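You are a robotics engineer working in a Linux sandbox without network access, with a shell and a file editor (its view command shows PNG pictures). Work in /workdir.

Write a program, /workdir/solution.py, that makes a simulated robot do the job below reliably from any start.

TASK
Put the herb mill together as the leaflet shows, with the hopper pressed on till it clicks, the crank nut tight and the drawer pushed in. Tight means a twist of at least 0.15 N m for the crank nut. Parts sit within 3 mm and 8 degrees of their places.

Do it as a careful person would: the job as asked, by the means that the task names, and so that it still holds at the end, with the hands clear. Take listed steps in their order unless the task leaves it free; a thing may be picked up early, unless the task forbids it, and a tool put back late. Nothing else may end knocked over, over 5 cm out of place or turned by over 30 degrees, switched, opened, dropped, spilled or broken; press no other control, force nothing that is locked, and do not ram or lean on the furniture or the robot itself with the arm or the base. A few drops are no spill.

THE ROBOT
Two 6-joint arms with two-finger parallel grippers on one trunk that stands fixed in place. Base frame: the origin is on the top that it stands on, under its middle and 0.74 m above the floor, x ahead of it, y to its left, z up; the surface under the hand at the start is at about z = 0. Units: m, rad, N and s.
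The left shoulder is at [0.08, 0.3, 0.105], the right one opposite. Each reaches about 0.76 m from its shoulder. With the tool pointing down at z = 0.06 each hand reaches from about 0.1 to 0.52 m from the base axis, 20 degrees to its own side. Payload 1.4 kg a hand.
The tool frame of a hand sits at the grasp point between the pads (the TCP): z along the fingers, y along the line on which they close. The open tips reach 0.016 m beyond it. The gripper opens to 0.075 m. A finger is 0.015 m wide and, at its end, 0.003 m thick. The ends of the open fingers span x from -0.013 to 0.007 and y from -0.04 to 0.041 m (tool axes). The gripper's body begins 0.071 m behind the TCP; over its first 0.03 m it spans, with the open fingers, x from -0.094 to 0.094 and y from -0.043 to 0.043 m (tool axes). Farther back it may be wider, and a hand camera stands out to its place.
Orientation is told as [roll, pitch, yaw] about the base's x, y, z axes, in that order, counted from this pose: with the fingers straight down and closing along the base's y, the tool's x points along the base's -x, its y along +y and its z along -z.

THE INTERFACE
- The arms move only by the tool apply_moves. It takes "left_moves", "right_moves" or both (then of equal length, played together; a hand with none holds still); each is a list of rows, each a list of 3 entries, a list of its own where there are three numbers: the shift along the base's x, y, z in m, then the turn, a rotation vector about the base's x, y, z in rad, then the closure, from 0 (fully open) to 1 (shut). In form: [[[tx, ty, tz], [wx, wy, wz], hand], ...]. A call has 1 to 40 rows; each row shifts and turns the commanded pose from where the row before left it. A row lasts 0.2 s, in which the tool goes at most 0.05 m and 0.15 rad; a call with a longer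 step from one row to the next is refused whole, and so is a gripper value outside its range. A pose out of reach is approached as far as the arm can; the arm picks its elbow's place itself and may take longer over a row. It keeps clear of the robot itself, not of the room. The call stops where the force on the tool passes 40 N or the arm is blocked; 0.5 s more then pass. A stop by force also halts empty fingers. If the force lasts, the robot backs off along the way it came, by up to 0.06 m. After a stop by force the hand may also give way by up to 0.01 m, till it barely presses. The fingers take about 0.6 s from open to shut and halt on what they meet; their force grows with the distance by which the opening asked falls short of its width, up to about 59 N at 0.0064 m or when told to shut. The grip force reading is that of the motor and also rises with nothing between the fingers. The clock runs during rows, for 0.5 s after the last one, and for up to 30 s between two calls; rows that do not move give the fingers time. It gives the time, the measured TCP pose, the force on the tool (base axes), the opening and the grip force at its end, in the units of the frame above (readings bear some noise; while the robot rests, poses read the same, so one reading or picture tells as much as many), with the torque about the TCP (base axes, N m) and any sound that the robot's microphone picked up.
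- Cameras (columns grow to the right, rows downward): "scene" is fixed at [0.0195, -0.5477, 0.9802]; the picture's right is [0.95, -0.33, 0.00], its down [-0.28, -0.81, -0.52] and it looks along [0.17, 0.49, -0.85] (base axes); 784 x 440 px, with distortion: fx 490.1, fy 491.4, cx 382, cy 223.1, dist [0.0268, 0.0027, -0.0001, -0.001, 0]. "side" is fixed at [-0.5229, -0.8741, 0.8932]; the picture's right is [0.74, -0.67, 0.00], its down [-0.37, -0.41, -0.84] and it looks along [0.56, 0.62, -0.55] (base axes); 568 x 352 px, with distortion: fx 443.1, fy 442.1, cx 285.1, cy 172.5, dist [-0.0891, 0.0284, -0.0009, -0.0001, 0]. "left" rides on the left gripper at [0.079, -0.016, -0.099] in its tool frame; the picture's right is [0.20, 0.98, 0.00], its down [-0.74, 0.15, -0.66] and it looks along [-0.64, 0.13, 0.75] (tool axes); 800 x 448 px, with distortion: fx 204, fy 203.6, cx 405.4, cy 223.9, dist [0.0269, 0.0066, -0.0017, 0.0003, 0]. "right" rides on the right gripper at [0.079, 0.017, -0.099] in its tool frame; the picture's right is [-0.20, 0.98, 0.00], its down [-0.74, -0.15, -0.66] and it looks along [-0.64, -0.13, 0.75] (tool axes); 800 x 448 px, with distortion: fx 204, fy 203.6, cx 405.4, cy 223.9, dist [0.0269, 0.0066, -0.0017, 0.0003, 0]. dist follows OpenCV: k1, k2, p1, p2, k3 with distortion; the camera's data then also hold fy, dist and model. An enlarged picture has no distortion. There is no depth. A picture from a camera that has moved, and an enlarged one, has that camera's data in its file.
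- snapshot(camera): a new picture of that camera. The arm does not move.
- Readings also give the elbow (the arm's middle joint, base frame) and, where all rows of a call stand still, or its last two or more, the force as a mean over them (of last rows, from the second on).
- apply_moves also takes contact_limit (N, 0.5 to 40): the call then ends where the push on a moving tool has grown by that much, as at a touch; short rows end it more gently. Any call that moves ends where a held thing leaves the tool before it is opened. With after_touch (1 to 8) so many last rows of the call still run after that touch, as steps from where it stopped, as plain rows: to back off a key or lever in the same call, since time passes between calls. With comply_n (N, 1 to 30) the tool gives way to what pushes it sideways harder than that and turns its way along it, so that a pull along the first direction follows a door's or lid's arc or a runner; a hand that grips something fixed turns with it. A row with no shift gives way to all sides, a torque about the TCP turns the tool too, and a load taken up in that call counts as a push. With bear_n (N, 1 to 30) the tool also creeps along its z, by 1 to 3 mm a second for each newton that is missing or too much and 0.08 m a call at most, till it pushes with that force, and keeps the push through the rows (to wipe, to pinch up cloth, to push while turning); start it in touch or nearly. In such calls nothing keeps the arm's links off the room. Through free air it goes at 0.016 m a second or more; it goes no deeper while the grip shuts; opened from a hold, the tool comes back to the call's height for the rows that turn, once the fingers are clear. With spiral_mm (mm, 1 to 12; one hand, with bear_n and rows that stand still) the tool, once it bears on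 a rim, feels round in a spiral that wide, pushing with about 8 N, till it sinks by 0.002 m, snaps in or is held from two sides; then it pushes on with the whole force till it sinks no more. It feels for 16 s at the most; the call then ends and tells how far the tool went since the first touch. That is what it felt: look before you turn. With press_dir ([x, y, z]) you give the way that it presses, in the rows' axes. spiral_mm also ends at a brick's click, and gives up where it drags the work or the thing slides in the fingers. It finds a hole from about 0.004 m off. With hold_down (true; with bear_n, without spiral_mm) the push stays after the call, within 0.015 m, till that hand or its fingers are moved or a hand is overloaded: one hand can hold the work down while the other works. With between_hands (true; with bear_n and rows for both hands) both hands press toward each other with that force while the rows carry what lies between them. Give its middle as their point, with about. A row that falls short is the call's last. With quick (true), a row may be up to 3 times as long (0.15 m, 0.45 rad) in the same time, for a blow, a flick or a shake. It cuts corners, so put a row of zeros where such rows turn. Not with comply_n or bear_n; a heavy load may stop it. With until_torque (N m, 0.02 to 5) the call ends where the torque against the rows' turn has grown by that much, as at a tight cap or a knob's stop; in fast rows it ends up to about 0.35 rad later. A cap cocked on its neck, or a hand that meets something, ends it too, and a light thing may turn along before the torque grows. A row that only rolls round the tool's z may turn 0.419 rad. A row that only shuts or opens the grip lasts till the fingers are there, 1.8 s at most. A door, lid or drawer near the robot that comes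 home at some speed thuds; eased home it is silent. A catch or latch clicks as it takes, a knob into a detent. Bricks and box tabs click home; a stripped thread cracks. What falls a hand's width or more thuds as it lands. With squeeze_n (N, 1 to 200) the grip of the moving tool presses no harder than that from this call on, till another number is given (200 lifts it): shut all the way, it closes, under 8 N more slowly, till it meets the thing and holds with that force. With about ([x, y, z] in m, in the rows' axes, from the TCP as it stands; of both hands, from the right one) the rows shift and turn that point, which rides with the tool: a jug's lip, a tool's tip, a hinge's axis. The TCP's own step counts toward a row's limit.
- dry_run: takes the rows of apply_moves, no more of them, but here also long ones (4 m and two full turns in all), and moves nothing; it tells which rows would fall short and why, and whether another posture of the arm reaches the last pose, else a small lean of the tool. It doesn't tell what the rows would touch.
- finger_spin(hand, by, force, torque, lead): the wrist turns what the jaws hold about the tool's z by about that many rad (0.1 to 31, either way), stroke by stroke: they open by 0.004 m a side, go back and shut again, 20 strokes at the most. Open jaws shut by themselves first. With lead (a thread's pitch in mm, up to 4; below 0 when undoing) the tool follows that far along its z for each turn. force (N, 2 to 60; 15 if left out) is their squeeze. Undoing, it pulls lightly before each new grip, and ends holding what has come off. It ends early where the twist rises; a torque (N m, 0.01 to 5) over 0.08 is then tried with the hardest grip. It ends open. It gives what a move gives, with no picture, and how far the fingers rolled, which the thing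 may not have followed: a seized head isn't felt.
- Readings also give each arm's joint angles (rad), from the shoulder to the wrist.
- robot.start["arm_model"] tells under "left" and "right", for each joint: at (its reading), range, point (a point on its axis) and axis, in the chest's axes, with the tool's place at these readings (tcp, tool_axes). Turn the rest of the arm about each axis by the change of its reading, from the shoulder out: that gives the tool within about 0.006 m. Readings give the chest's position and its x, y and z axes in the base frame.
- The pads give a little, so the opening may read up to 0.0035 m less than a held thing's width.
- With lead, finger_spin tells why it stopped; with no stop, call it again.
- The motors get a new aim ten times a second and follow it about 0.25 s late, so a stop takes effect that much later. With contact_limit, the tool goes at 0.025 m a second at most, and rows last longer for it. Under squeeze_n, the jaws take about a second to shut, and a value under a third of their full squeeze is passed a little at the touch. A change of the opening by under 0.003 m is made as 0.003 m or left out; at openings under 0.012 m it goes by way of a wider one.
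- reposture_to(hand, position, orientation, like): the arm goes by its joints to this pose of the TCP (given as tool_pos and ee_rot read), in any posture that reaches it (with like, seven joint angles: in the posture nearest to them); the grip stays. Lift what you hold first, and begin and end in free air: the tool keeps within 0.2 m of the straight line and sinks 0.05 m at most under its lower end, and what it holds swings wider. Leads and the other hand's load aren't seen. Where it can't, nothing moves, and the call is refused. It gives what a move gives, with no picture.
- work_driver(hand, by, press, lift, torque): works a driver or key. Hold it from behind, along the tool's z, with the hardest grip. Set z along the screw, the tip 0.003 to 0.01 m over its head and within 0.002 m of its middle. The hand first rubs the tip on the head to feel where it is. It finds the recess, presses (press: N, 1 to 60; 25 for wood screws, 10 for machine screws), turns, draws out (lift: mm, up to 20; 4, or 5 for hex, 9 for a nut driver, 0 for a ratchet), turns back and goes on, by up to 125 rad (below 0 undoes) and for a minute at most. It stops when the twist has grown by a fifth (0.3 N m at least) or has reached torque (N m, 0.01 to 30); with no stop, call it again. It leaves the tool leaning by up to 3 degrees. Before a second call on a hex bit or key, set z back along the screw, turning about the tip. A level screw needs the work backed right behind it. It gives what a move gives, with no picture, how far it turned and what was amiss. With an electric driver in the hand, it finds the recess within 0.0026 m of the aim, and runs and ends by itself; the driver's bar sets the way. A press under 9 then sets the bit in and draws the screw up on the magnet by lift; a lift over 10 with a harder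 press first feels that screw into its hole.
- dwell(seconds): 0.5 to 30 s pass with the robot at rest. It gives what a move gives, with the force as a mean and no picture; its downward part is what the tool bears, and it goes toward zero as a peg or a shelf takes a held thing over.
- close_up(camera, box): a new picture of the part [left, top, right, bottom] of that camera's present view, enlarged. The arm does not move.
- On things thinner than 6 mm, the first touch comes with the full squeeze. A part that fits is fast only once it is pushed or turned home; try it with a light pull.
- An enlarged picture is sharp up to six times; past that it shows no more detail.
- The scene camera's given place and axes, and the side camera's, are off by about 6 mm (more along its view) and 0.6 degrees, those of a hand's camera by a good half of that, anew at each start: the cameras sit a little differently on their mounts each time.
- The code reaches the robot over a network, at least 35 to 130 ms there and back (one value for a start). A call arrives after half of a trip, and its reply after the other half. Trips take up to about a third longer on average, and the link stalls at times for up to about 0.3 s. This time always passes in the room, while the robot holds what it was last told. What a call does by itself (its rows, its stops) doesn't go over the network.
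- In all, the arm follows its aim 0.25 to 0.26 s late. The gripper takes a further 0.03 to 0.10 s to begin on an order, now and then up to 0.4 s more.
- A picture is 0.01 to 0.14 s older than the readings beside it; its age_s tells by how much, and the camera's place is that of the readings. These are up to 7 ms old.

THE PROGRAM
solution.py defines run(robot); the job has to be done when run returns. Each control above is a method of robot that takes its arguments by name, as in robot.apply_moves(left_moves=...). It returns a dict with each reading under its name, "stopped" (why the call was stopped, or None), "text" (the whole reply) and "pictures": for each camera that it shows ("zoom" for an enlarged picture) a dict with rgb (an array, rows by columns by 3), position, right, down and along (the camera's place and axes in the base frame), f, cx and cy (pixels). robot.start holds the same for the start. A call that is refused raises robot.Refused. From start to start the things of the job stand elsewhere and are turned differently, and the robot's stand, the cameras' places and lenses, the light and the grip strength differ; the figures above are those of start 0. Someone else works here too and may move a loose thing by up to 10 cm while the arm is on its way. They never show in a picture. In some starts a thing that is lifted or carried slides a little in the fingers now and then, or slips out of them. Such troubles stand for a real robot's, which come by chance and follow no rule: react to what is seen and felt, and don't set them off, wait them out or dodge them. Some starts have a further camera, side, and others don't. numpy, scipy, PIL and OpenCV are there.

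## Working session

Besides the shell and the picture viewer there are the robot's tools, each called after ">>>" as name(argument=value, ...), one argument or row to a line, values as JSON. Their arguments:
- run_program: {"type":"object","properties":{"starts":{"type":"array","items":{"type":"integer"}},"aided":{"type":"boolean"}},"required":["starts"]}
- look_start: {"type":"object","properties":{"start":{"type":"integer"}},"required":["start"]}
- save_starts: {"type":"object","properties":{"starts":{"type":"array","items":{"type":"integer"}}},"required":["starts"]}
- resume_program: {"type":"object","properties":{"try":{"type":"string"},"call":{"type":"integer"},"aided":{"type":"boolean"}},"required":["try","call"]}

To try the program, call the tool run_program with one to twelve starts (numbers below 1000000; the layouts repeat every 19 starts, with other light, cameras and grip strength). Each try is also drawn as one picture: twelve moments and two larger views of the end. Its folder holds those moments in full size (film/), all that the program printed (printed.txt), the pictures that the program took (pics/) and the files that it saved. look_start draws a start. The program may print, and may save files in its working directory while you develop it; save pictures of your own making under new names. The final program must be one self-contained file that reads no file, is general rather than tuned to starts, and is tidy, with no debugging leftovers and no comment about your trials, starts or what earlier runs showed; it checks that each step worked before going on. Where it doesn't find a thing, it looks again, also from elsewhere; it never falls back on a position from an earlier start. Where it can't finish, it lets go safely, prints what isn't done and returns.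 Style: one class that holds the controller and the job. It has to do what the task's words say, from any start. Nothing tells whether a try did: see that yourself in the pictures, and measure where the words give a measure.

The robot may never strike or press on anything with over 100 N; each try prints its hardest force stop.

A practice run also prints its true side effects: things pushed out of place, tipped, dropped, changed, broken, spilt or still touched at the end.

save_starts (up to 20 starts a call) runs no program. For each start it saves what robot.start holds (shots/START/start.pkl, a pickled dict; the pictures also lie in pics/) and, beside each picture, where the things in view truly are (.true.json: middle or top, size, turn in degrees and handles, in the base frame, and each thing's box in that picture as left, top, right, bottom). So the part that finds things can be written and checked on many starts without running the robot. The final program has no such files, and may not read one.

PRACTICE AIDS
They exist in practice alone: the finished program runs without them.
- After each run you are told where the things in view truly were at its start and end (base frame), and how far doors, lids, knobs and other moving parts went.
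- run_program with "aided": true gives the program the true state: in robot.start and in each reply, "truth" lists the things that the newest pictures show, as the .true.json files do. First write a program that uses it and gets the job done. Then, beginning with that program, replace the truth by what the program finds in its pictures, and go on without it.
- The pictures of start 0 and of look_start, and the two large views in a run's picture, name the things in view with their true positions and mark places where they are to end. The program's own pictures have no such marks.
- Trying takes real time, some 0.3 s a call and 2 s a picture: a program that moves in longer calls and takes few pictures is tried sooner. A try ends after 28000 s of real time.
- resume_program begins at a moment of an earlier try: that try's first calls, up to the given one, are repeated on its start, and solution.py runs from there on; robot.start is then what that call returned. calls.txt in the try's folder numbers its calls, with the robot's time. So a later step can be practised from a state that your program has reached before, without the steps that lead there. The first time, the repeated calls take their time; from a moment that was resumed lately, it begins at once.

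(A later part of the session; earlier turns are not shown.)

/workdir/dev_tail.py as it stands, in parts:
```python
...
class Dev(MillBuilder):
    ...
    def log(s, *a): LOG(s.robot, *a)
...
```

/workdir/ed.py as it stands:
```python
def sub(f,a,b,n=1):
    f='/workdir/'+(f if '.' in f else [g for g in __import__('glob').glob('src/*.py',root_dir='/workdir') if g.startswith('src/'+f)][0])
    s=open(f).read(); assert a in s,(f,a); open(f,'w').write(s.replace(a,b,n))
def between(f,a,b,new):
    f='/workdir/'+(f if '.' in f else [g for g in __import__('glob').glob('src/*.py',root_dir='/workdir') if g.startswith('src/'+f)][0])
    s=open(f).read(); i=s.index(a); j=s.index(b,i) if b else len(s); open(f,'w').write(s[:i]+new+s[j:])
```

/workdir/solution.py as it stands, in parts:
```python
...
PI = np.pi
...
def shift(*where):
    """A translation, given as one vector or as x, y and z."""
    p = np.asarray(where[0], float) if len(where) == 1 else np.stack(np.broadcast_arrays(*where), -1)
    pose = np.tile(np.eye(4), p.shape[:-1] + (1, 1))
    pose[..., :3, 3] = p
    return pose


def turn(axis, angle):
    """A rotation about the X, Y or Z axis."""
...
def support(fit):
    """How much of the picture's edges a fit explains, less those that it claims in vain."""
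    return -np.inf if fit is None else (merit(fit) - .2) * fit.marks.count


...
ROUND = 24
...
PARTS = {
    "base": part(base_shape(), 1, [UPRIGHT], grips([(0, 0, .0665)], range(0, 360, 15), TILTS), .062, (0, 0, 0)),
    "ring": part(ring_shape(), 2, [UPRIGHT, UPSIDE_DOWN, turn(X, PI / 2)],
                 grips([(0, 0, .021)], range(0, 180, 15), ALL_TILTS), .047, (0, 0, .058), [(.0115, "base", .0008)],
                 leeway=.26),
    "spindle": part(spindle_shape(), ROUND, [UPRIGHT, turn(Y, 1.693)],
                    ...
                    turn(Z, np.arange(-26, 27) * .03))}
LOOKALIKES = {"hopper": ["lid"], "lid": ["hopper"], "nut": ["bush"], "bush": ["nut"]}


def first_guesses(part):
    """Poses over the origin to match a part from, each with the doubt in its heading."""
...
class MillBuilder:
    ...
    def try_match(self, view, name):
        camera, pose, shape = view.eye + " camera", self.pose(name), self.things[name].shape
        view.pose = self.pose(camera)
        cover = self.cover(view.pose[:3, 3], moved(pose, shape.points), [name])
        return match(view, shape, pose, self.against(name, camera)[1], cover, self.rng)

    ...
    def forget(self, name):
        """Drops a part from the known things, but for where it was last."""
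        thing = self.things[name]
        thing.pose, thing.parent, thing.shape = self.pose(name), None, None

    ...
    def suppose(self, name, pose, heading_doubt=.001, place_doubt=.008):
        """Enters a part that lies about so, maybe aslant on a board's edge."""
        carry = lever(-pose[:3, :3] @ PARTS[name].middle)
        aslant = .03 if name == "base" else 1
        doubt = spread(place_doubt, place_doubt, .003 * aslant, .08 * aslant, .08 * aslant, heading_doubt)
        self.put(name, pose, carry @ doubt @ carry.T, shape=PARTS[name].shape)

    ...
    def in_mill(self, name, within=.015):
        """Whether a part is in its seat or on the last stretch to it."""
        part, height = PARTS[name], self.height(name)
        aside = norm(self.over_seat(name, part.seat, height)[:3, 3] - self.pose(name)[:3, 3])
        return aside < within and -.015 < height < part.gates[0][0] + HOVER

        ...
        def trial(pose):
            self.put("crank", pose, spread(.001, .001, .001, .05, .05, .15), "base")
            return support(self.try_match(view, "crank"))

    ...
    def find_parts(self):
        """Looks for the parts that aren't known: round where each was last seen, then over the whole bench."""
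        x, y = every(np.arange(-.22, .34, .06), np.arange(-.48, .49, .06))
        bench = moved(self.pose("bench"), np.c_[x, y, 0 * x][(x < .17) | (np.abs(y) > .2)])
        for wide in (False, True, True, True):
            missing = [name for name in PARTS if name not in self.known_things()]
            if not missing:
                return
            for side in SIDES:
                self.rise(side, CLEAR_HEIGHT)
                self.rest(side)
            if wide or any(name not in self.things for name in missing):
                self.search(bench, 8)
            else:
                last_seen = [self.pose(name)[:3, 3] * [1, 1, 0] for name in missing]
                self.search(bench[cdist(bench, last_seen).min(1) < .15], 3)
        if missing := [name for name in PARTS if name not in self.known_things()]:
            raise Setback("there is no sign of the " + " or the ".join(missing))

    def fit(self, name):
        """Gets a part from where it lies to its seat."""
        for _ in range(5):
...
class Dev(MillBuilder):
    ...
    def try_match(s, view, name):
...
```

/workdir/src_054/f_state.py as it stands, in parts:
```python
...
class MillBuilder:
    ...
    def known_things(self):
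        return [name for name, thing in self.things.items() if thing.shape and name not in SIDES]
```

```bash
cd /workdir; cat > t_tmp.py <<'E'
import glob,re,collections
R=collections.defaultdict(list)
for f in sorted(glob.glob('runs/0[45]*/log.txt')):
    for l in open(f):
        if 'IDENT' in l and '-> None' not in l:
            m=re.findall(r'(\w+[+-]\d):(-?\d+)/(-?[\d.]+)',l)
            if len(m)<3: continue
            m=m[:-1]
            R[m[0][0],m[1][0]].append((round(float(m[1][1])/max(1,float(m[0][1])),2),f[5:17],m[0][2],m[1][2]))
for k,v in sorted(R.items()):
    v.sort(reverse=True); print(k,len(v),v[:3])
E
python3 t_tmp.py
```

```text
('base+1', 'base+1') 5 [(0.78, '042_start18/', '0.43', '0.38'), (0.73, '042_start17/', '0.53', '0.45'), (0.69, '042_start2/l', '0.51', '0.42')]
('bush+0', 'bush+1') 7 [(0.29, '056_start173', '0.49', '0.28'), (0.29, '043_start40/', '0.52', '0.29'), (0.25, '052_start135', '0.57', '0.29')]
('bush+0', 'bush-1') 3 [(0.21, '045_start62/', '0.54', '0.26'), (0.05, '041_start2/l', '0.58', '0.21'), (0.0, '054_start154', '0.48', '0.20')]
('bush+0', 'nut+0') 1 [(0.38, '042_start2/l', '0.52', '0.36')]
('bush+1', 'bush+0') 61 [(0.68, '056_start175', '0.51', '0.46'), (0.63, '048_start102', '0.31', '0.27'), (0.58, '045_start66/', '0.61', '0.44')]
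('bush+1', 'bush-1') 3 [(0.36, '048_start92/', '0.50', '0.28'), (0.35, '051_start122', '0.60', '0.31'), (0.14, '052_start134', '0.59', '0.24')]
('bush+1', 'nut+1') 29 [(0.97, '050_start130', '0.45', '0.49'), (0.96, '047_start93/', '0.45', '0.49'), (0.95, '050_start121', '0.58', '0.60')]
('bush+1', 'nut-1') 1 [(0.73, '051_start121', '0.63', '0.43')]
('bush-1', 'bush+0') 2 [(0.61, '043_start43/', '0.56', '0.48'), (0.57, '056_start176', '0.60', '0.48')]
('bush-1', 'bush+1') 7 [(0.81, '049_start120', '0.50', '0.55'), (0.65, '052_start138', '0.53', '0.48'), (0.65, '050_start126', '0.60', '0.54')]
('bush-1', 'nut-1') 2 [(0.78, '048_start100', '0.54', '0.46'), (0.68, '045_start62/', '0.50', '0.40')]
('crank+0', 'crank+1') 3 [(0.29, '047_start92/', '0.52', '0.33'), (0.06, '051_start121', '0.60', '0.23'), (-0.06, '051_start122', '0.52', '0.18')]
('crank+1', 'crank+0') 107 [(0.9, '054_start154', '0.55', '0.42'), (0.74, '042_start2/l', '0.53', '0.42'), (0.72, '041_start2/l', '0.59', '0.39')]
('hopper+1', 'hopper+0') 79 [(0.34, '050_start123', '0.58', '0.34'), (0.3, '052_start134', '0.62', '0.31'), (0.26, '049_start111', '0.59', '0.30')]
('hopper+1', 'hopper-1') 29 [(0.18, '048_start101', '0.50', '0.28'), (0.14, '048_start100', '0.52', '0.28'), (0.12, '052_start134', '0.57', '0.26')]
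('hopper+1', 'lid-1') 6 [(0.25, '056_start174', '0.54', '0.29'), (0.13, '047_start79/', '0.46', '0.24'), (0.12, '049_start110', '0.56', '0.25')]
('hopper-1', 'hopper+0') 5 [(0.09, '048_start108', '0.51', '0.25'), (0.09, '048_start108', '0.49', '0.22'), (0.07, '051_start121', '0.57', '0.24')]
('hopper-1', 'hopper+1') 1 [(0.19, '048_start108', '0.49', '0.24')]
('lid+1', 'lid-1') 111 [(0.95, '047_start92/', '0.60', '0.53'), (0.94, '047_start93/', '0.61', '0.52'), (0.92, '050_start124', '0.64', '0.54')]
('nut+1', 'bush+0') 2 [(0.41, '054_start148', '0.37', '0.26'), (-0.12, '045_start69/', '0.31', '0.19')]
('nut+1', 'bush+1') 4 [(0.55, '056_start173', '0.53', '0.36'), (0.55, '054_start154', '0.50', '0.34'), (0.51, '047_start78/', '0.51', '0.34')]
('nut+1', 'nut+0') 5 [(0.55, '049_start120', '0.30', '0.26'), (0.34, '048_start100', '0.44', '0.28'), (0.33, '047_start87/', '0.45', '0.28')]
('nut+1', 'nut-1') 97 [(1.0, '056_start169', '0.51', '0.43'), (0.78, '056_start174', '0.59', '0.40'), (0.77, '043_start41/', '0.56', '0.38')]
('nut-1', 'nut+1') 5 [(0.77, '048_start100', '0.48', '0.53'), (0.75, '048_start100', '0.47', '0.52'), (0.71, '048_start100', '0.47', '0.50')]
('ring+1', 'ring+0') 4 [(0.7, '048_start100', '0.63', '0.54'), (0.31, '045_start61/', '0.70', '0.39'), (0.28, '048_start99/', '0.72', '0.37')]
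('ring+1', 'ring-1') 110 [(0.69, '041_start16/', '0.65', '0.47'), (0.57, '052_start138', '0.71', '0.43'), (0.56, '047_start79/', '0.65', '0.44')]
('spindle+1', 'spindle-0') 98 [(0.46, '041_start8/l', '0.56', '0.36'), (0.31, '049_start120', '0.56', '0.32'), (0.3, '049_start113', '0.57', '0.31')]
('spindle-0', 'spindle+1') 11 [(0.38, '047_start86/', '0.69', '0.35'), (0.23, '043_start40/', '0.42', '0.25'), (0.08, '043_start48/', '0.60', '0.23')]
```

```bash
cd /workdir; rm -rf src_056; cp -r src src_056; grep -n "first_guesses" src/* dev_tail.py; sed -n 1,40p src/a_geometry.py; cat build.py; cat ed.py
```

```text
src/e_parts.py:105:def first_guesses(part):
src/h_looking.py:227:            for pose, doubt in first_guesses(PARTS[name]):
"""Puts the herb mill together with two soft, imprecise arms.

Every thing is a small model whose edges are matched in the hand cameras' pictures. One Kalman filter
turns those matches into the things' poses and into a calibration of both arms. Each part is then picked,
lined up over its seat under the eyes of both cameras, let down and checked, in the leaflet's order.

Poses are 4 x 4 matrices, and a twist is a shift and a rotation vector about a pose's own origin.
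Most helpers take stacks of either. Units are metres and radians.
"""
import re
from contextlib import suppress
from functools import partial
from itertools import islice
from types import SimpleNamespace as Record

import cv2
import numpy as np
from numpy.linalg import norm
from scipy.linalg import block_diag
from scipy.spatial.distance import cdist
from scipy.spatial.transform import Rotation

PI = np.pi
X, Y, Z = 0, 1, 2
UP = np.array([0., 0., 1.])


# ---------------------------------------------------------------- poses

def shift(*where):
    """A translation, given as one vector or as x, y and z."""
    p = np.asarray(where[0], float) if len(where) == 1 else np.stack(np.broadcast_arrays(*where), -1)
    pose = np.tile(np.eye(4), p.shape[:-1] + (1, 1))
    pose[..., :3, 3] = p
    return pose


def turn(axis, angle):
    """A rotation about the X, Y or Z axis."""
    pose = np.tile(np.eye(4), np.shape(angle) + (1, 1))
import sys,glob
src=''.join(open(f).read() for f in sorted(glob.glob('/workdir/src/*.py')))
if len(sys.argv)>1:
    src+=open('/workdir/dev_tail.py').read()+'\n'+open(sys.argv[1]).read()
open('/workdir/solution.py','w').write(src); compile(src,'solution.py','exec'); print(len(src.split('\n')),'lines')
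def sub(f,a,b,n=1):
    f='/workdir/'+(f if '.' in f else [g for g in __import__('glob').glob('src/*.py',root_dir='/workdir') if g.startswith('src/'+f)][0])
    s=open(f).read(); assert a in s,(f,a); open(f,'w').write(s.replace(a,b,n))
def between(f,a,b,new):
    f='/workdir/'+(f if '.' in f else [g for g in __import__('glob').glob('src/*.py',root_dir='/workdir') if g.startswith('src/'+f)][0])
    s=open(f).read(); i=s.index(a); j=s.index(b,i) if b else len(s); open(f,'w').write(s[:i]+new+s[j:])
```

```bash
cd /workdir; cat > t_tmp.py <<'E'
from ed import *
between('e','def first_guesses(part):',None,'''def first_guesses(name):
    """Poses over the origin to match a part from, each with the doubt in its heading and the credit that it gets."""
    for rest, credit in zip(PARTS[name].rests, CREDITS.get(name, repeat(1))):
        folds = PARTS[name].folds if abs(rest[Z, Z]) > .99 else 1
        if folds == ROUND:
            yield rest, .001, credit
        else:
            yield from ((turn(Z, angle) @ rest, .2, credit) for angle in np.arange(0, 2 * PI / folds - .01, PI / 6))
''')
sub('e','''"bush": ["nut"]}
''','''"bush": ["nut"]}
# The nut's edges also fit the bush, and an upturned lid's fit an upright one, so these count for less.
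CREDITS = {"nut": (.7, .7, .7), "lid": (1, .9)}
''')
sub('a','import islice','import islice, repeat')
sub('h','''            for pose, doubt in first_guesses(PARTS[name]):
                self.suppose(name, shift(place) @ pose, doubt)
                trials.append((self.try_match(view, name), name, shift(place) @ pose, doubt))
            self.forget(name)
        fit, name, pose, doubt = max(trials, key=lambda trial: support(trial[0]))
''','''            for pose, doubt, credit in first_guesses(name):
                self.suppose(name, shift(place) @ pose, doubt)
                fit = self.try_match(view, name)
                trials.append((credit * support(fit), fit, name, shift(place) @ pose, doubt))
            self.forget(name)
        _, fit, name, pose, doubt = max(trials, key=lambda trial: trial[0])
''')
sub('k','''        if missing := [name for name in PARTS if name not in self.known_things()]:
            raise''','''        if missing := [name for name in PARTS if name not in self.known_things()]:
            for other in (other for name in missing for other in LOOKALIKES.get(name, [])):
                if other in self.known_things() and not self.in_mill(other):
                    self.forget(other)
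            raise''')
sub('k','''        """Looks for the parts that aren't known: round where each was last seen, then over the whole bench."""
''','''        """Looks for the parts that aren't known: round where each was last seen, then over the whole bench.

        One that stays missing may have been taken for its lookalike, which is then to be found anew as well.
        """
''')
E
python3 t_tmp.py; python3 build.py; awk 'length>120' solution.py; cat src/f_state.py
```

```text
2308 lines

# ---------------------------------------------------------------- the builder

class Setback(Exception):
    """A step went wrong in a way that another try may mend."""


class MillBuilder:
    """Keeps track of the arms and the things, moves the arms, and builds the mill."""

    def __init__(self, robot):
        self.robot, self.rng = robot, np.random.default_rng(0)
        self.postures = looking_postures(self.rng)
        self.things, self.doubt = {}, np.zeros((0, 0))
        self.lenses, self.arms_apart = {}, ARMS_APART
        self.fitted, self.clicked, self.tight = ["base"], False, False
        for side in SIDES:
            self.put(side + " foot", FEET[side], spread(.005, .004, .003, .008, .012, .001))
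            hand = self.put(side, np.eye(4), spread(*np.repeat([.03, DRIFT, .02, .0015], 6)))
            hand.parent, hand.flaws = side + " foot", np.r_[np.zeros(18), BACKLASH].reshape(4, 6)
            hand.reading = self.joints_read(side, robot.start)
            hand.aim, hand.sense, hand.closure = hand.reading, np.zeros(6), 0.
            hand.droop, hand.lag, hand.adrift = np.zeros(6), LAG, True
        self.read(robot.start)
        for eye in (*SIDES, "scene"):
            picture = robot.start["pictures"][eye]
            if eye in SIDES:
                fingers = moved(self.pose(eye), surface_points(self.things[eye].shape, 400)[0])
                lens = balanced(picture, fingers, FINGER_COLOUR)
            else:
                lens = balanced(picture, BARE_TABLE, TABLE_COLOUR)
            self.lenses[eye] = lens
            shift_error, turn_error, parent = (.003, .007, eye) if eye in SIDES else (.008, .012, None)
            doubt = spread(*[shift_error] * 3, *[turn_error] * 3)
            lens.mount = self.put(eye + " camera", lens.pose, doubt, parent).pose

    # ------------------------------------------------------------ the filter

    def put(self, name, pose, covariance, parent=None, shape=None):
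        """Starts afresh on a thing at a pose in the room; from now on it rides with the parent."""
        if name not in self.things:
            size = len(self.doubt)
            self.things[name] = Record(at=slice(size, size + len(covariance)), twists=np.eye(6), shape=None)
            self.doubt = block_diag(self.doubt, covariance)
        thing, frame = self.things[name], self.pose(parent)
        thing.pose, thing.parent, thing.shape = inverse(frame) @ pose, parent, shape or thing.shape
        self.doubt[thing.at], self.doubt[:, thing.at] = 0, 0
        self.loosen(name, covariance)
        return thing

    def loosen(self, name, covariance):
        """Adds doubt, given in the room's axes, to a thing that may have shifted."""
        thing = self.things[name]
        axes = np.kron(np.eye(len(covariance) // 3), self.pose(thing.parent)[:3, :3])
        self.doubt[thing.at, thing.at] += axes.T @ covariance @ axes

    def pose(self, name):
        return np.eye(4) if name is None else self.pose(self.things[name].parent) @ self.things[name].pose

    def slopes(self, name, point):
        """How the filter's state twists a thing about a point."""
        if name is None:
            return np.zeros((6, len(self.doubt)))
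        thing = self.things[name]
        slopes = self.slopes(thing.parent, point)
        axes = np.kron(np.eye(2), self.pose(thing.parent)[:3, :3])
        slopes[:, thing.at] += lever(point - self.pose(name)[:3, 3]) @ axes @ thing.twists
        return slopes

    def against(self, name, other):
        """The slopes and the covariance of a thing's pose against another thing."""
        point = self.pose(name)[:3, 3]
        slopes = self.slopes(name, point) - self.slopes(other, point)
        return slopes, slopes @ self.doubt @ slopes.T + 1e-12 * np.eye(6)

    def absorb(self, name, camera, fit):
        """Takes a match into the filter."""
        gain = self.doubt @ self.against(name, camera)[0].T
        change = gain @ np.linalg.solve(fit.covariance, twist_between(self.pose(name), fit.pose))
        self.doubt -= gain @ np.linalg.solve(np.eye(6) + fit.information @ fit.covariance, fit.information) @ gain.T
        self.doubt = (self.doubt + self.doubt.T) / 2
        for key, thing in self.things.items():
            if key in SIDES:
                thing.flaws = thing.flaws + change[thing.at].reshape(4, 6)
                self.refresh(thing)
            else:
                thing.pose = nudged(thing.pose, change[thing.at])

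    @staticmethod
    def flaw_shares(joints, sense):
        """How much a joint's offset, drift, sag and backlash each add to its reading."""
        return np.array([np.ones(6), np.ones(6), overhang(joints), sense])

    def refresh(self, hand):
        shares = self.flaw_shares(hand.reading, hand.sense)
        hand.joints = hand.reading + (shares * hand.flaws).sum(0)
        frames = arm_frames(hand.joints)
        hand.pose, hand.twists = frames[-1], np.tile(joint_twists(frames), 4) * shares.ravel()

    @staticmethod
    def joints_read(side, reply):
        tool = pose_from(reply[side + "_tool_pos"], Rotation.from_euler("xyz", reply[side + "_ee_rot"]).as_matrix())
        return arm_joints(inverse(FEET[side]) @ tool @ FINGERS_DOWN)

    def follow(self, side, reading):
        """Takes in an arm's joints. The farther it has moved, the more of their drift is new."""
        hand = self.things[side]
        kept = np.exp(-norm(reading - hand.reading) / .6)
        drift = slice(hand.at.start + 6, hand.at.start + 12)
        self.doubt[drift] *= kept
        self.doubt[:, drift] *= kept
        self.doubt[drift, drift] += (1 - kept ** 2) * DRIFT ** 2 * np.eye(6)
        hand.flaws[1] *= kept
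        hand.reading = reading
        self.refresh(hand)

    def read(self, reply):
        """Takes in the arms' readings, and the sounds of the hopper's clip as it takes or lets go."""
        for sound in re.findall(r"\b(snap|pop)\b", reply.get("text", "")):
            self.clicked = sound == "snap"
        for side in SIDES:
            hand = self.things[side]
            hand.gap = max(0, reply[side + "_finger_gap"])
            hand.shape = joined(*finger_shapes(hand.gap))
            self.follow(side, self.joints_read(side, reply))

    def held_by(self, side):
        return next((name for name in PARTS if name in self.things and self.things[name].parent == side), None)

    def known_things(self):
        return [name for name, thing in self.things.items() if thing.shape and name not in SIDES]
```

```bash
cd /workdir; cat src/i_handling.py
```

```text
    # ------------------------------------------------------------ choosing grips

    def rate_paths(self, side, paths, obstacles, gap, margin=.02):
        """Rates paths of tool poses, stacked along the first axis, by the room in the joints and round the arm.

        The last pose of a path is where the arm travels to and from, so it should have a margin.
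        """
        joints = self.joints_for(side, np.array(paths))
        strain = joints[0] ** 2 @ [0, 0, 0, 0, .15, .05] + .4 * (1 + paths[0][..., Z, Z])
        rating = np.clip((joint_room(joints).min(0) - .03) / .25, 0, 1) / (1 + strain)
        room = np.ones(rating.shape)
        for k, step in enumerate(joints):
            if (good := rating * room > 0).any():
                clearance = self.clearance(side, step[good], obstacles, gap, margin=margin * (k == len(joints) - 1))
                room[good] = np.clip(clearance, 0, room[good])
        return rating * room

    def reach_ratings(self, side, name, tools):
        """Rates tool poses for taking a part up or setting it down."""
        return self.rate_paths(side, [tools, shift(LIFT * UP) @ tools, tools @ APPROACH],
                               self.obstacles(name), PARTS[name].width + OPENING)

    def pick_ratings(self, side, name, pose, holds, skew=0.):
        """For each of the grips on a part at a pose, its rating and the tool's pose, which may be turned askew."""
        part = PARTS[name]
        tools = pose @ part.likes[:, None] @ holds
        tools = swivelled(tools, moved(tools, PAD * UP), skew)
        rating = self.reach_ratings(side, name, tools)
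        good = rating > 0
        rating[good] *= self.rate_paths(side, [tools[good], tools[good] @ APPROACH], [(pose, part.shape)],
                                        part.width + OPENING, 0) > .05
        return best_of(rating, tools)

    def seats(self, name):
        """The poses in the base's frame in which a part is rightly seated."""
        if name != "crank":
            return PARTS[name].seat @ PARTS[name].likes
        shank = heading(inverse(self.pose("base")) @ self.pose("spindle"))
        return PARTS[name].seat @ turn(Z, shank + np.arange(4) * PI / 2)

    def seat_ratings(self, side, name, holds, base=None, obstacles=None):
        """For each of the grips, the rating of seating a part with it, and the tool's pose in the seat."""
        part, base = PARTS[name], self.pose("base") if base is None else base
        tools, last, hover = (base @ shift(part.way * height) @ self.seats(name)[:, None] @ holds
                              for height in (0, max(.002, part.release), part.gates[0][0] + HOVER))
        return best_of(self.rate_paths(side, [last, hover, last @ APPROACH], obstacles or self.obstacles(name),
                                       part.width + OPENING / 2), tools)

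    def free_spots(self, name):
        """Level places for a part, those first that are roomy and well within the hands' reach."""
        x, y = every(np.arange(-.24, .12, .02), np.arange(-.44, .45, .02))
        around = moved(turn(Z, np.arange(16) * PI / 8), [PARTS[name].size + .012, 0, 0])
        heights = ground_height(np.c_[x, y, 0 * x] + around[:, None])
        spots = moved(self.pose("bench"), np.c_[x, y, heights[0]][np.ptp(heights, axis=0) == 0])
        others = self.obstacles(name, "bench") + [(self.pose("bench"), SURROUNDINGS)]
        room = np.min([distance_to(shape, moved(inverse(pose), spots)) for pose, shape in others], 0) - PARTS[name].size
        reaches = cdist(spots, [foot[:3, 3] for foot in FEET.values()])
        rating = np.minimum(room, .09) - 3 * ((reaches.min(1) - .32) ** 2 + np.maximum(0, reaches.max(1) - .42) ** 2)
        rating[room < .025] = -np.inf
        while rating.max() > -np.inf:
            yield (spot := spots[rating.argmax()])
            rating[norm(spots - spot, axis=1) < .09] = -np.inf

    def layings(self, name, spot):
        """The ways to lay a part on a spot: each pose that it comes to rest in, with those to let it go in."""
        part = PARTS[name]
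        for rest in part.rests:
            drops = np.array([grounded(part.shape, turn(Y, lean) @ rest) for lean in {0, part.leeway, -part.leeway}])
            for frame in shift(spot) @ turn(Z, np.arange(12) * PI / 6):
                yield frame @ rest, frame @ drops

    def plan(self, name, skew):
        """The hand and the tool's pose to pick a part with, and where to lay it down if it can't go straight on.

        Where no single laying lets it be seated afterwards, one that turns it more upright will do.
        """
        part, pose = PARTS[name], self.pose(name)
        picks = {side: self.pick_ratings(side, name, pose, part.grips, skew) for side in SIDES}
        if not any(ratings.any() for ratings, _ in picks.values()):
            return None
        seating = {side: self.seat_ratings(side, name, part.grips)[0] * part.firm for side in SIDES}
        best = (0, None, None, None)

        def offer(side, ratings, tools, goal):
            return max(best, (ratings.max(), side, tools[ratings.argmax()], goal), key=lambda choice: choice[0])

        def also_at(place, side, ratings):
            """The ratings of the usable grips, times how well they do with the part at another place."""
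            return self.pick_ratings(side, name, place, part.grips[ratings > 0])[0] * ratings[ratings > 0]

        for side in SIDES:
            best = offer(side, picks[side][0] * seating[side], picks[side][1], None)
        for spot in islice(self.free_spots(name), 8):
            if best[0] > FAIR_RATING * (1 if best[3] is None else .3):
                break
            for rest, drops in self.layings(name, spot):
                onward = max([.02 * (rest[Z, Z] - pose[Z, Z] - .5)]
                             + [also_at(rest, side, rates).max() for side, rates in seating.items() if rates.any()])
                for side, (ratings, tools) in picks.items():
                    for drop in drops if ratings.any() and .5 * onward > best[0] else ():
                        laying = .5 * onward * also_at(drop, side, ratings)
                        best = offer(side, laying, tools[ratings > 0], [(rest, [drop])])
        return best[1:] if best[0] > POOR_RATING else None

    # ------------------------------------------------------------ picking and letting go

    def pick(self, side, name, tool, skew):
        """Takes a part with the tool at about that pose, and lifts it. A skew grip swivels it into line."""
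        self.reach_to(side, name, inverse(self.pose(name)) @ tool, PARTS[name].width + OPENING)
        self.fingers(side, 0)
        pose = swivelled(self.pose(name), moved(self.pose(side), PAD * UP), skew)
        self.put(name, pose, spread(*[.001] * 3, *[.03] * 3) * (1 + 10 * abs(skew)), side)
        if not self.withdraw(side, name):
            self.line(side, shift(LIFT * UP) @ self.pose(side), pace=.4)
        self.check_hold(side, name)

    def withdraw(self, side, name):
        """If a held part is in the mill, takes it out the way it goes in."""
        if not self.in_mill(name, .025):
            return False
        part = PARTS[name]
        out = self.pose("base")[:3, :3] @ part.way * (part.gates[0][0] + HOVER - self.height(name))
        self.line(side, shift(out) @ self.pose(side), pace=.3, free=False)
        self.rise(side, self.pose(side)[Z, 3] + HOVER)
        return True

    def may_have_slid(self, side, name, amount):
        """Adds the doubt that a held part has slid along the pads or turned between them."""
        axes = np.kron(np.eye(2), self.pose(side)[:3, :3])
        carry = lever(self.pose(name)[:3, 3] - moved(self.pose(side), PAD * UP)) @ axes
        self.loosen(name, carry @ spread(1, .1, 1, 6, 20, 8) @ carry.T * amount ** 2)

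    def find_held(self, side, name):
        """Finds a held part anew in the fingers; returns whether it is well in them."""
        gap = self.things[side].gap
        for amount, least in ((.004, FAIR_MERIT), (.012, GOOD_MERIT)) if gap > EMPTY_GAP else ():
            self.may_have_slid(side, name, amount)
            if self.look(side, name, least=least)[0]:
                return np.abs(gap - PARTS[name].widths + .0005).min() < .0025
        return False

    def check_hold(self, side, name):
        if not self.find_held(side, name):
            raise Setback(f"the {name} isn't well in the hand")

    def let_go(self, side, name, parent=None):
        """Opens a hand a little and draws it back from the part."""
        self.fingers(side, PARTS[name].width + OPENING / 2)
        self.put(name, self.pose(name), spread(.001, .001, .002, .04, .04, .02), parent)
        self.line(side, self.pose(side) @ APPROACH, pace=.4)

    def may_have_sunk(self, name):
        """Adds the doubt that a part in the mill has sunk, some or all of the way, to its seat."""
        fall = max(0, self.height(name)) * PARTS[name].way[Z] / 2
        self.things[name].pose = shift(-fall * UP) @ self.things[name].pose
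        self.loosen(name, spread(0, 0, fall, 0, 0, 0))

    def lay_down(self, side, name, layings):
        """Sets a held part on the bench in the best of the ways, and finds it again where it should come to rest."""
        rests, drops = map(np.array, zip(*[(rest, drop) for rest, drops in layings for drop in drops]))
        drops, grip = drops @ PARTS[name].likes[:, None], inverse(self.things[name].pose)
        ratings, drops = best_of(self.reach_ratings(side, name, drops @ grip), drops)
        if not ratings.any():
            raise Setback(f"the {name} can't be laid down with this grip")
        rest, drop = rests[ratings.argmax()], drops[ratings.argmax()]
        self.travel(side, self.joints_for(side, shift(LIFT * UP) @ drop @ grip))
        self.find_held(side, name)
        for height in (.006, -.003):
            self.line(side, shift(height * UP) @ drop @ inverse(self.things[name].pose), pace=.3, free=False)
        self.let_go(side, name)
        self.suppose(name, rest, .1)
        self.confirm(name)

    # ------------------------------------------------------------ seating

    def over_seat(self, name, seat, height, guide="base"):
        """The pose of a part at a height over its seat, centred on the axis of the guiding part."""
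        pose = self.pose("base") @ shift(height * PARTS[name].way) @ seat
        if guide == "base":
            return pose
        if name == "crank":
            pose = pose @ turn(Z, wrapped(heading(self.pose(guide)) - heading(pose), PI / 2))
        bore = HUB_HEIGHT * UP * (name == "hopper")
        aside = moved(inverse(self.pose(guide)) @ pose, bore) * [1, 1, 0]
        return shift(-self.pose(guide)[:3, :3] @ aside) @ pose

    def watch(self, side, name, seat, height, guide):
        """Looks with both hands at a held part and its guide; returns how far it is off its way, and its height."""
        points = np.vstack([moved(pose, PARTS[name].hull)
                            for pose in (self.pose(name), self.over_seat(name, seat, max(0, height - HOVER)))])
        if guide == "spindle":
            points = np.vstack([points, moved(self.pose(guide), np.outer([.09, .113], UP))])
        names = [guide, "ring", name] if name == "spindle" else [guide, name]
        merits = [self.look(eye, *names, points=points)[-1] for eye in (side, OTHER[side])]
        threaded = self.height(name) < PARTS[name].gates[:2][-1][0]
        if self.things[side].gap < EMPTY_GAP or not (threaded or any(merits)):
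            self.check_hold(side, name)
        way = self.pose("base")[:3, :3] @ PARTS[name].way
        miss = twist_between(self.over_seat(name, seat, height, guide), self.pose(name))
        aside = norm(np.cross(miss[:3], way))
        if threaded and aside > ASTRAY:
            raise Setback(f"the {name} is off its way")
        return aside + .02 * norm(miss[3:]), height + miss[:3] @ way

    def steer(self, side, name, seat, height, guide, detour=None):
        """Moves a held part to a height over its seat, maybe by way of shifts aside, and watches it there."""
        free = min(height, self.height(name)) > PARTS[name].gates[0][0] + .001
        tool = self.over_seat(name, seat, height, guide) @ inverse(self.things[name].pose)
        if detour is None:
            self.line(side, tool, pace=.3, free=free)
        else:
            self.drive(side, self.joints_for(side, shift(detour @ self.pose("base")[:3, :3].T) @ tool), free=False)
        self.may_have_slid(side, name, .0003 if free else .0008)
        if "spindle" in self.fitted and not free:
            lean = .02 if name == "bush" else .004
            self.loosen("spindle", spread(.0002, .0002, .0001, lean, lean, .03 if name == "crank" else .0001))
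        return self.watch(side, name, seat, height, guide)

    def height(self, name):
        """How far a part is from its seat, along its way in."""
        return (inverse(self.pose("base")) @ self.pose(name) - PARTS[name].seat)[:3, 3] @ PARTS[name].way

    def in_mill(self, name, within=.015):
        """Whether a part is in its seat or on the last stretch to it."""
        part, height = PARTS[name], self.height(name)
        aside = norm(self.over_seat(name, part.seat, height)[:3, 3] - self.pose(name)[:3, 3])
        return aside < within and -.015 < height < part.gates[0][0] + HOVER

    def bring(self, side, name):
        """Carries a held part to just before its seat, with the other hand's camera on it; returns the seat."""
        part, grip = PARTS[name], inverse(self.things[name].pose)
        rating, tools = self.seat_ratings(side, name, grip[None])
        if not rating[0]:
            raise Setback(f"the {name} can't be seated with this grip")
        seat = inverse(self.pose("base")) @ tools[0] @ inverse(grip)
        poses = np.array([self.over_seat(name, seat, height) for height in (part.gates[0][0] + HOVER, 0)])
        path = self.joints_for(side, poses @ grip)
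        self.make_room(side, path)
        self.travel(side, self.joints_for(side, shift(.01 * UP) @ poses[0] @ grip))
        self.check_hold(side, name)
        points = moved(poses, part.hull).reshape(-1, 3)
        self.face(OTHER[side], points, [name, *self.fitted], distance=.17, elevation=.45,
                  across=self.pose(side + " camera")[:3, 3], beside=np.vstack([self.things[side].joints, path]))
        if not any([self.look(eye, "base")[0] for eye in (OTHER[side], side)]):
            raise Setback("the base isn't where it was")
        if part.gates[0][1] == "spindle":
            self.loosen("spindle", spread(.0002, .0002, .0001, .02, .02, .0001))
        self.watch(side, name, seat, part.gates[0][0] + HOVER, part.gates[0][1])
        return seat

    def check_lugs(self):
        """Reads anew, with both hands, which way the ring's lugs point: it may have turned in the fingers."""
        views = [view for eye in SIDES if self.measure(view := self.framed(eye, "ring"), "ring")]
        ratings = sum(self.key_support(view, "ring") for view in views)
        if np.max(ratings) > LEAST_SUPPORT:
            self.turn_to_key("ring", ratings)

    def pass_gate(self, side, name, seat, gate, guide, play):
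        """Lines a held part up before a narrow and takes it through, feeling for the way where it catches."""
        way = PARTS[name].way
        angles = np.arange(1, 25)[:, None] * PI / 4
        circling = np.sin(angles / 6) * (np.cos(angles) * [1, 0, 0] + np.sin(angles) * np.cross(way, [1, 0, 0]))
        level = gate + .003
        for radius in (.002, .003, .004, .003):
            if name == "ring":
                self.check_lugs()
            for _ in range(4):
                aside, height = self.steer(side, name, seat, level, guide)
                if aside < play:
                    break
                if abs(height - level) > .0015:
                    level = max(level, height) + .002
            for depth, detour in ((.006, None), (.007, radius * circling)):
                if (height := self.steer(side, name, seat, gate - depth, guide, detour)[1]) < gate - .002:
                    return
            level = max(gate, height) + .005
        raise Setback(f"the {name} won't go in")

    def reach_to(self, side, name, grip, gap, back=APPROACH):
        """Brings a hand from behind to a pose in a part's frame, looking at the part on the way."""
        self.make_room(side, self.joints_for(side, self.pose(name) @ grip @ np.array([np.eye(4), back])))
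        self.fingers(side, gap)
        self.travel(side, self.joints_for(side, self.pose(name) @ grip @ back))
        for share, within in ((.4, .005), (.07, .003), (0, .0015)):
            if not self.look(side, name)[0]:
                if name not in self.fitted:
                    self.forget(name)
                raise Setback(f"the {name} isn't where it was")
            self.settle(side, self.pose(name) @ grip @ shift(share * back[:3, 3]), within)

    def press_hopper(self):
        """Presses the hopper's hub, or the lid over it, with the fingertips astride the spindle, till it clicks."""
        if self.clicked:
            return
        name, back, choices = "lid" if "lid" in self.fitted else "hopper", APPROACH @ APPROACH, []
        presses, gap = PRESSES[name]
        tools = (self.pose(name) @ PARTS[name].likes[:, None] @ presses).reshape(-1, 4, 4)
        for side in SIDES:
            ratings = self.rate_paths(side, [tools, tools @ APPROACH, tools @ back], self.obstacles(), gap)
            for tool, rating in zip(tools[ratings > 0], ratings[ratings > 0]):
                joints = self.joints_for(side, tool)
                beyond = effort(joints, -PRESS_FORCES[-1] * UP)
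                choices.append((rating * (joint_room(joints + beyond) > 0) / norm(beyond), side, tool))
        if not choices:
            raise Setback("no hand can press the hopper")
        _, side, tool = max(choices, key=lambda choice: choice[0])
        self.reach_to(side, name, inverse(self.pose(name)) @ tool, gap, back)
        hand, tool = self.things[side], self.pose(side)
        for force in PRESS_FORCES:
            if self.aim_at(side, hand.aim + effort(hand.joints, -force * UP), hand.aim)["stopped"] or self.clicked:
                break
        self.line(side, shift(.003 * UP) @ tool, pace=.3, free=False)
        self.line(side, tool @ back)
        if not self.clicked:
            raise Setback("the hopper doesn't click")

    def read_shank(self):
        """Finds the heading of the spindle's square shank, from two sides."""
        top, ratings, across = moved(self.pose("spindle"), np.outer([.085, .1, .113], UP)), 0, None
        for side in SIDES:
            if self.face(side, top, ["spindle"], distance=.12, elevation=.6, across=across):
                self.look(side, "lid")
                if self.measure(view := self.enlarged(side, top, .006), "spindle"):
                    ratings, across = ratings + self.key_support(view, "spindle"), view.pose[:3, 3]
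        if np.max(ratings) < LEAST_SUPPORT:
            raise Setback("the spindle's shank doesn't show")
        self.turn_to_key("spindle", ratings)
        self.things["spindle"].shape = spindle_shape(.0007)

    def insert(self, side, name):
        """Takes a held part through its gates to its seat, and lets it go."""
        part, seat = PARTS[name], self.bring(side, name)
        for gate, guide, play in part.gates:
            if guide == "hopper":
                self.things[name].shape = bush_shape(ANY)  # In there it mirrors the hopper's red.
            self.pass_gate(side, name, seat, gate, guide, play)
        self.steer(side, name, seat, part.release, part.gates[-1][1])
        self.let_go(side, name, "base")
        self.may_have_sunk(name)
        for eye in SIDES:
            self.look(eye, "base", name)
        if self.height(name) > part.slack:
            self.confirm(name)

    def rate_drawer_pushes(self, side, base, obstacles, height):
        """The best rating, and that tool pose in the drawer's frame, for pushing it home from so far out."""
        part = PARTS["drawer"]
        home, out, before = (base @ shift(part.way * distance) @ part.seat for distance in (0, height, height + .01))
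        paths = [home @ DRAWER_PUSHES, before @ DRAWER_PUSHES, before @ DRAWER_PUSHES @ APPROACH]
        ratings = self.rate_paths(side, paths, obstacles, 0)
        ratings *= self.rate_paths(side, paths[1:], [(out, part.shape)], 0, 0) ** .3
        return ratings.max(), DRAWER_PUSHES[ratings.argmax()]

    def push_drawer(self):
        """Pushes the drawer home by its knob, with the fingers shut."""
        part, height, obstacles = PARTS["drawer"], self.height("drawer"), self.obstacles("drawer")
        choices = {side: self.rate_drawer_pushes(side, self.pose("base"), obstacles, height) for side in SIDES}
        side = max(SIDES, key=lambda side: choices[side][0])
        rating, push = choices[side]
        if not rating:
            raise Setback("no hand can push the drawer")
        self.reach_to(side, "drawer", shift(.01 * part.way) @ push, 0)
        for beyond in (.004, .008, .012):
            self.line(side, self.over_seat("drawer", part.seat, -beyond) @ push, pace=.3, free=False)
            self.line(side, self.over_seat("drawer", part.seat, .012) @ push, pace=.3, free=False)
            self.put("drawer", self.over_seat("drawer", part.seat, 0), spread(*[.003] * 3, *[.02] * 3), "base")
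            if all(self.look(side, "base", "drawer")) and self.height("drawer") < .0015:
                break
        else:
            raise Setback("the drawer doesn't go home")
        self.line(side, self.pose(side) @ APPROACH)
```

```bash
cd /workdir; cat src/j_nut.py; for k in 173 170 176 179; do echo == $k; W=220 ./lg.sh 056_$k 'SETBACK'; done
```

```text
    # ------------------------------------------------------------ tightening the nut

    def crank_angle(self):
        """How far the crank is turned from the way it points in the leaflet."""
        return heading(inverse(self.pose("base")) @ self.pose("crank"))

    def upright(self, name):
        """The pose that a part on the spindle would have if it didn't lean."""
        pose = self.pose("base") @ turn(Z, self.crank_angle() if name == "crank" else 0)
        pose[:3, 3] = self.pose(name)[:3, 3]
        return pose

    def plan_tightening(self):
        """Which hand turns the nut and through which poses about it, and where and how the other holds the knob."""
        nut, crank, plans = self.upright("nut"), self.pose("base") @ PARTS["crank"].seat, []
        obstacles, gap = self.obstacles("nut", "crank"), PARTS["nut"].width + OPENING
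        strokes = turn(Z, -np.arange(0, 4 * PI, STROKE_STEP))[:, None] @ NUT_GRIPS
        for side in SIDES:
            tools, other = nut @ strokes, OTHER[side]
            clear = self.rate_paths(side, [tools, tools @ APPROACH], obstacles + [(crank, KNOB_TRACK)], gap, 0) > .2
            joints = self.joints_for(side, tools[clear])
            for angle in np.arange(0, 2 * PI, PI / 12) if clear.any() else ():
                holds, *beside = (crank @ turn(Z, angle + off) @ KNOB_GRIPS for off in (0, -CRANK_PLAY, CRANK_PLAY))
                ratings = self.rate_paths(other, [holds, *(beside @ APPROACH)], obstacles, KNOB_WIDTH + OPENING)
                for k in [k for k in np.argsort(-ratings)[:12:3] if ratings[k]]:
                    good, lengths = clear.copy(), np.zeros(clear.shape, int)
                    good[clear] = self.apart(side, joints, [self.joints_for(other, holds[k])]) > HANDS_APART
                    for i in range(1, len(good)):
                        lengths[i] = (lengths[i - 1] + 1) * good[i]
                    last, tilt = np.unravel_index(lengths.argmax(), lengths.shape)
                    plans.append((lengths.max() * ratings[k] ** .3, side,
                                  strokes[last + 1 - lengths.max():last + 1, tilt], angle, KNOB_GRIPS[k]))
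        best = max(plans, key=lambda plan: plan[0], default=(0,))
        if best[0] < 3:
            raise Setback("the hands can't reach the nut and the crank together")
        return best[1:]

    def turn_nut(self, side, stroke, pace=.75, squeeze=LIGHT_SQUEEZE, **options):
        """Takes the nut at the first pose, turns it through the others and goes back; returns if it was stopped.

        A light squeeze lets the nut shift in the fingers, which spares the hopper's clip.
        """
        if not any(self.look(side, name)[0] for name in ("nut", "crank")):
            raise Setback("the nut isn't where it was")
        self.settle(side, self.upright("nut") @ stroke[0], .0025)
        if abs(self.fingers(side, 0, squeeze) - PARTS["nut"].width) > .0025:
            raise Setback("the fingers missed the nut")
        self.put("nut", self.pose("nut"), spread(*[.001] * 3, *[.01] * 3), "base")
        path = self.joints_for(side, shift(-.002 * UP) @ self.upright("nut") @ stroke)
        stopped = self.drive(side, path[1:], pace, free=False, **options)["stopped"]
        self.fingers(side, PARTS["nut"].width + OPENING)
        path = self.joints_for(side, self.upright("nut") @ stroke)
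        self.drive(side, path[norm(path - self.things[side].joints, axis=1).argmin()::-1], pace=.97)
        return stopped

    def find_crank(self, side):
        """Finds which way the crank points on the spindle."""
        def trial(pose):
            self.put("crank", pose, spread(.001, .001, .001, .05, .05, .15), "base")
            return support(self.try_match(view, "crank"))

        poses = self.upright("crank") @ turn(Z, np.arange(0, 2 * PI, .35))
        if view := self.enlarged(side, moved(poses, [.085, 0, .015]), .015):
            trial(max(poses, key=trial))
        if not self.measure(view, "crank"):
            raise Setback("the crank doesn't show")

    def wind_crank(self, side, stroke, angle, within):
        """Turns the nut, and the crank along with it, till that stands at an angle to the base."""
        for _ in range(12):
            self.find_crank(side)
            left = (self.crank_angle() - angle + within) % (2 * PI) - within
            if left < within:
                return
            turns = np.minimum(left, np.arange(0, left + STROKE_STEP, STROKE_STEP))[:len(stroke)]
            self.turn_nut(side, turn(Z, -turns) @ stroke[0])
        raise Setback("the crank doesn't come round")

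    def screw_down(self, side, stroke, hold):
        """Turns the nut, stroke by stroke, till it is tight, while the other hand holds the crank by its knob."""
        other = OTHER[side]
        self.arms_apart = HANDS_APART / 2
        self.reach_to(other, "crank", inverse(self.pose("crank")) @ self.upright("crank") @ hold, KNOB_WIDTH + OPENING)
        self.fingers(other, 0, 2 * LIGHT_SQUEEZE)
        for _ in range(round(10 * 2 * PI / STROKE_STEP / len(stroke))):
            if abs(self.things[other].gap - KNOB_WIDTH) > .004:
                raise Setback("the fingers missed the crank's knob")
            near = self.height("nut") < .002
            if not self.turn_nut(side, stroke, .6, FULL_SQUEEZE if near else LIGHT_SQUEEZE, until_torque=TIGHT_TWIST):
                self.things["nut"].pose[Z, 3] -= PITCH * len(stroke) * STROKE_STEP / 2 / PI
            elif near and self.turn_nut(side, stroke[:8], .4, FULL_SQUEEZE, until_torque=TIGHT_TWIST):
                self.tight = True
                break
        else:
            raise Setback("the nut doesn't get tight")
        self.fingers(other, KNOB_WIDTH + OPENING)
        self.line(other, self.pose(other) @ APPROACH)
        self.rest(other)
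        self.arms_apart = ARMS_APART

    def tighten_nut(self):
        """Winds the crank to where a hand can hold it, screws the nut down, and sets the crank as in the leaflet."""
        side, stroke, angle, hold = self.plan_tightening()
        self.rest(OTHER[side])
        grip = inverse(self.pose("nut")) @ self.upright("nut") @ stroke[0]
        self.reach_to(side, "nut", grip, PARTS["nut"].width + OPENING)
        if not self.tight:
            self.wind_crank(side, stroke, angle, CRANK_PLAY)
            self.screw_down(side, stroke, hold)
        self.wind_crank(side, stroke, 0, CRANK_PLAY / 2)
        self.line(side, self.pose(side) @ APPROACH)

    def set_upright(self):
        """Rights the spindle by the nut if it leans in its bearings, or if the crank has swung off its heading.

        The crank's weight draws it some way back, so from the crank's side it is taken well past the middle.
        """
        for lean, swing in TOLERANCES:
            for name, play in (("hopper", .0005), ("lid", .0005), ("crank", .002), ("nut", .002)):
                doubt = spread(play, play, .0004, 10 * play, 10 * play, CRANK_PLAY if name == "crank" else .001)
                self.put(name, self.pose("base") @ PARTS[name].seat, doubt, "base")
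            if not self.survey("hopper", "crank", "nut", elevation=.6):
                raise Setback("the mill isn't where it was")
            off = (self.pose("nut")[:3, 3] - moved(self.pose("hopper"), RIM_HEIGHT * UP)) * [1, 1, 0]
            if norm(off) < lean and abs(self.crank_angle()) < swing:
                return
            picks = {side: self.pick_ratings(side, "nut", self.upright("nut"), NUT_GRIPS) for side in SIDES}
            side = max(SIDES, key=lambda side: picks[side][0].max())
            ratings, tools = picks[side]
            if not ratings.any():
                raise Setback("no hand can reach the nut")
            grip, heavy = inverse(self.pose("nut")) @ tools[ratings.argmax()], self.upright("crank")[:3, X]
            self.reach_to(side, "nut", grip, PARTS["nut"].width + OPENING)
            self.fingers(side, 0, LIGHT_SQUEEZE)
            self.loosen("crank", spread(.001, .001, 0, .01, .01, CRANK_PLAY))
            self.look(side, "crank")
            tool = swivelled(self.pose(side), self.pose("nut")[:3, 3], -self.crank_angle())
            self.settle(side, shift(-off - SAG_BACK * heavy * max(0, unit(off) @ heavy)) @ tool)
            self.let_go(side, "nut", "base")
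        raise Setback("the spindle leans, or the crank is off its heading")
== 173
 648 965.1 SETBACK tighten_nut Setback("the right arm doesn't get there") ['tighten_nut', 'screw_down', 'turn_nut', 'turn_nut', 'drive', 'drive']
== 170
 524 563.6 SETBACK tighten_nut Setback("the nut isn't where it was") ['tighten_nut', 'reach_to']
== 176
 72 150.3 SETBACK fit ring Setback("the ring isn't where it was") ['fit', 'pick', 'reach_to']
 205 304.3 SETBACK fit hopper Setback('the left arm was stopped in row 5 (left hand): the held thing left the tool; the commanded pose is now the measured one') ['fit', 'insert', 'bring', 'travel', 'drive', 'drive']
 538 660.0 SETBACK fit lid Setback("the lid won't go in") ['fit', 'insert', 'pass_gate']
== 179
 336 434.3 SETBACK fit bush Setback("the bush won't go in") ['fit', 'insert', 'pass_gate']
 360 487.4 SETBACK fit bush Setback("the bush isn't where it was") ['fit', 'pick', 'reach_to']
```

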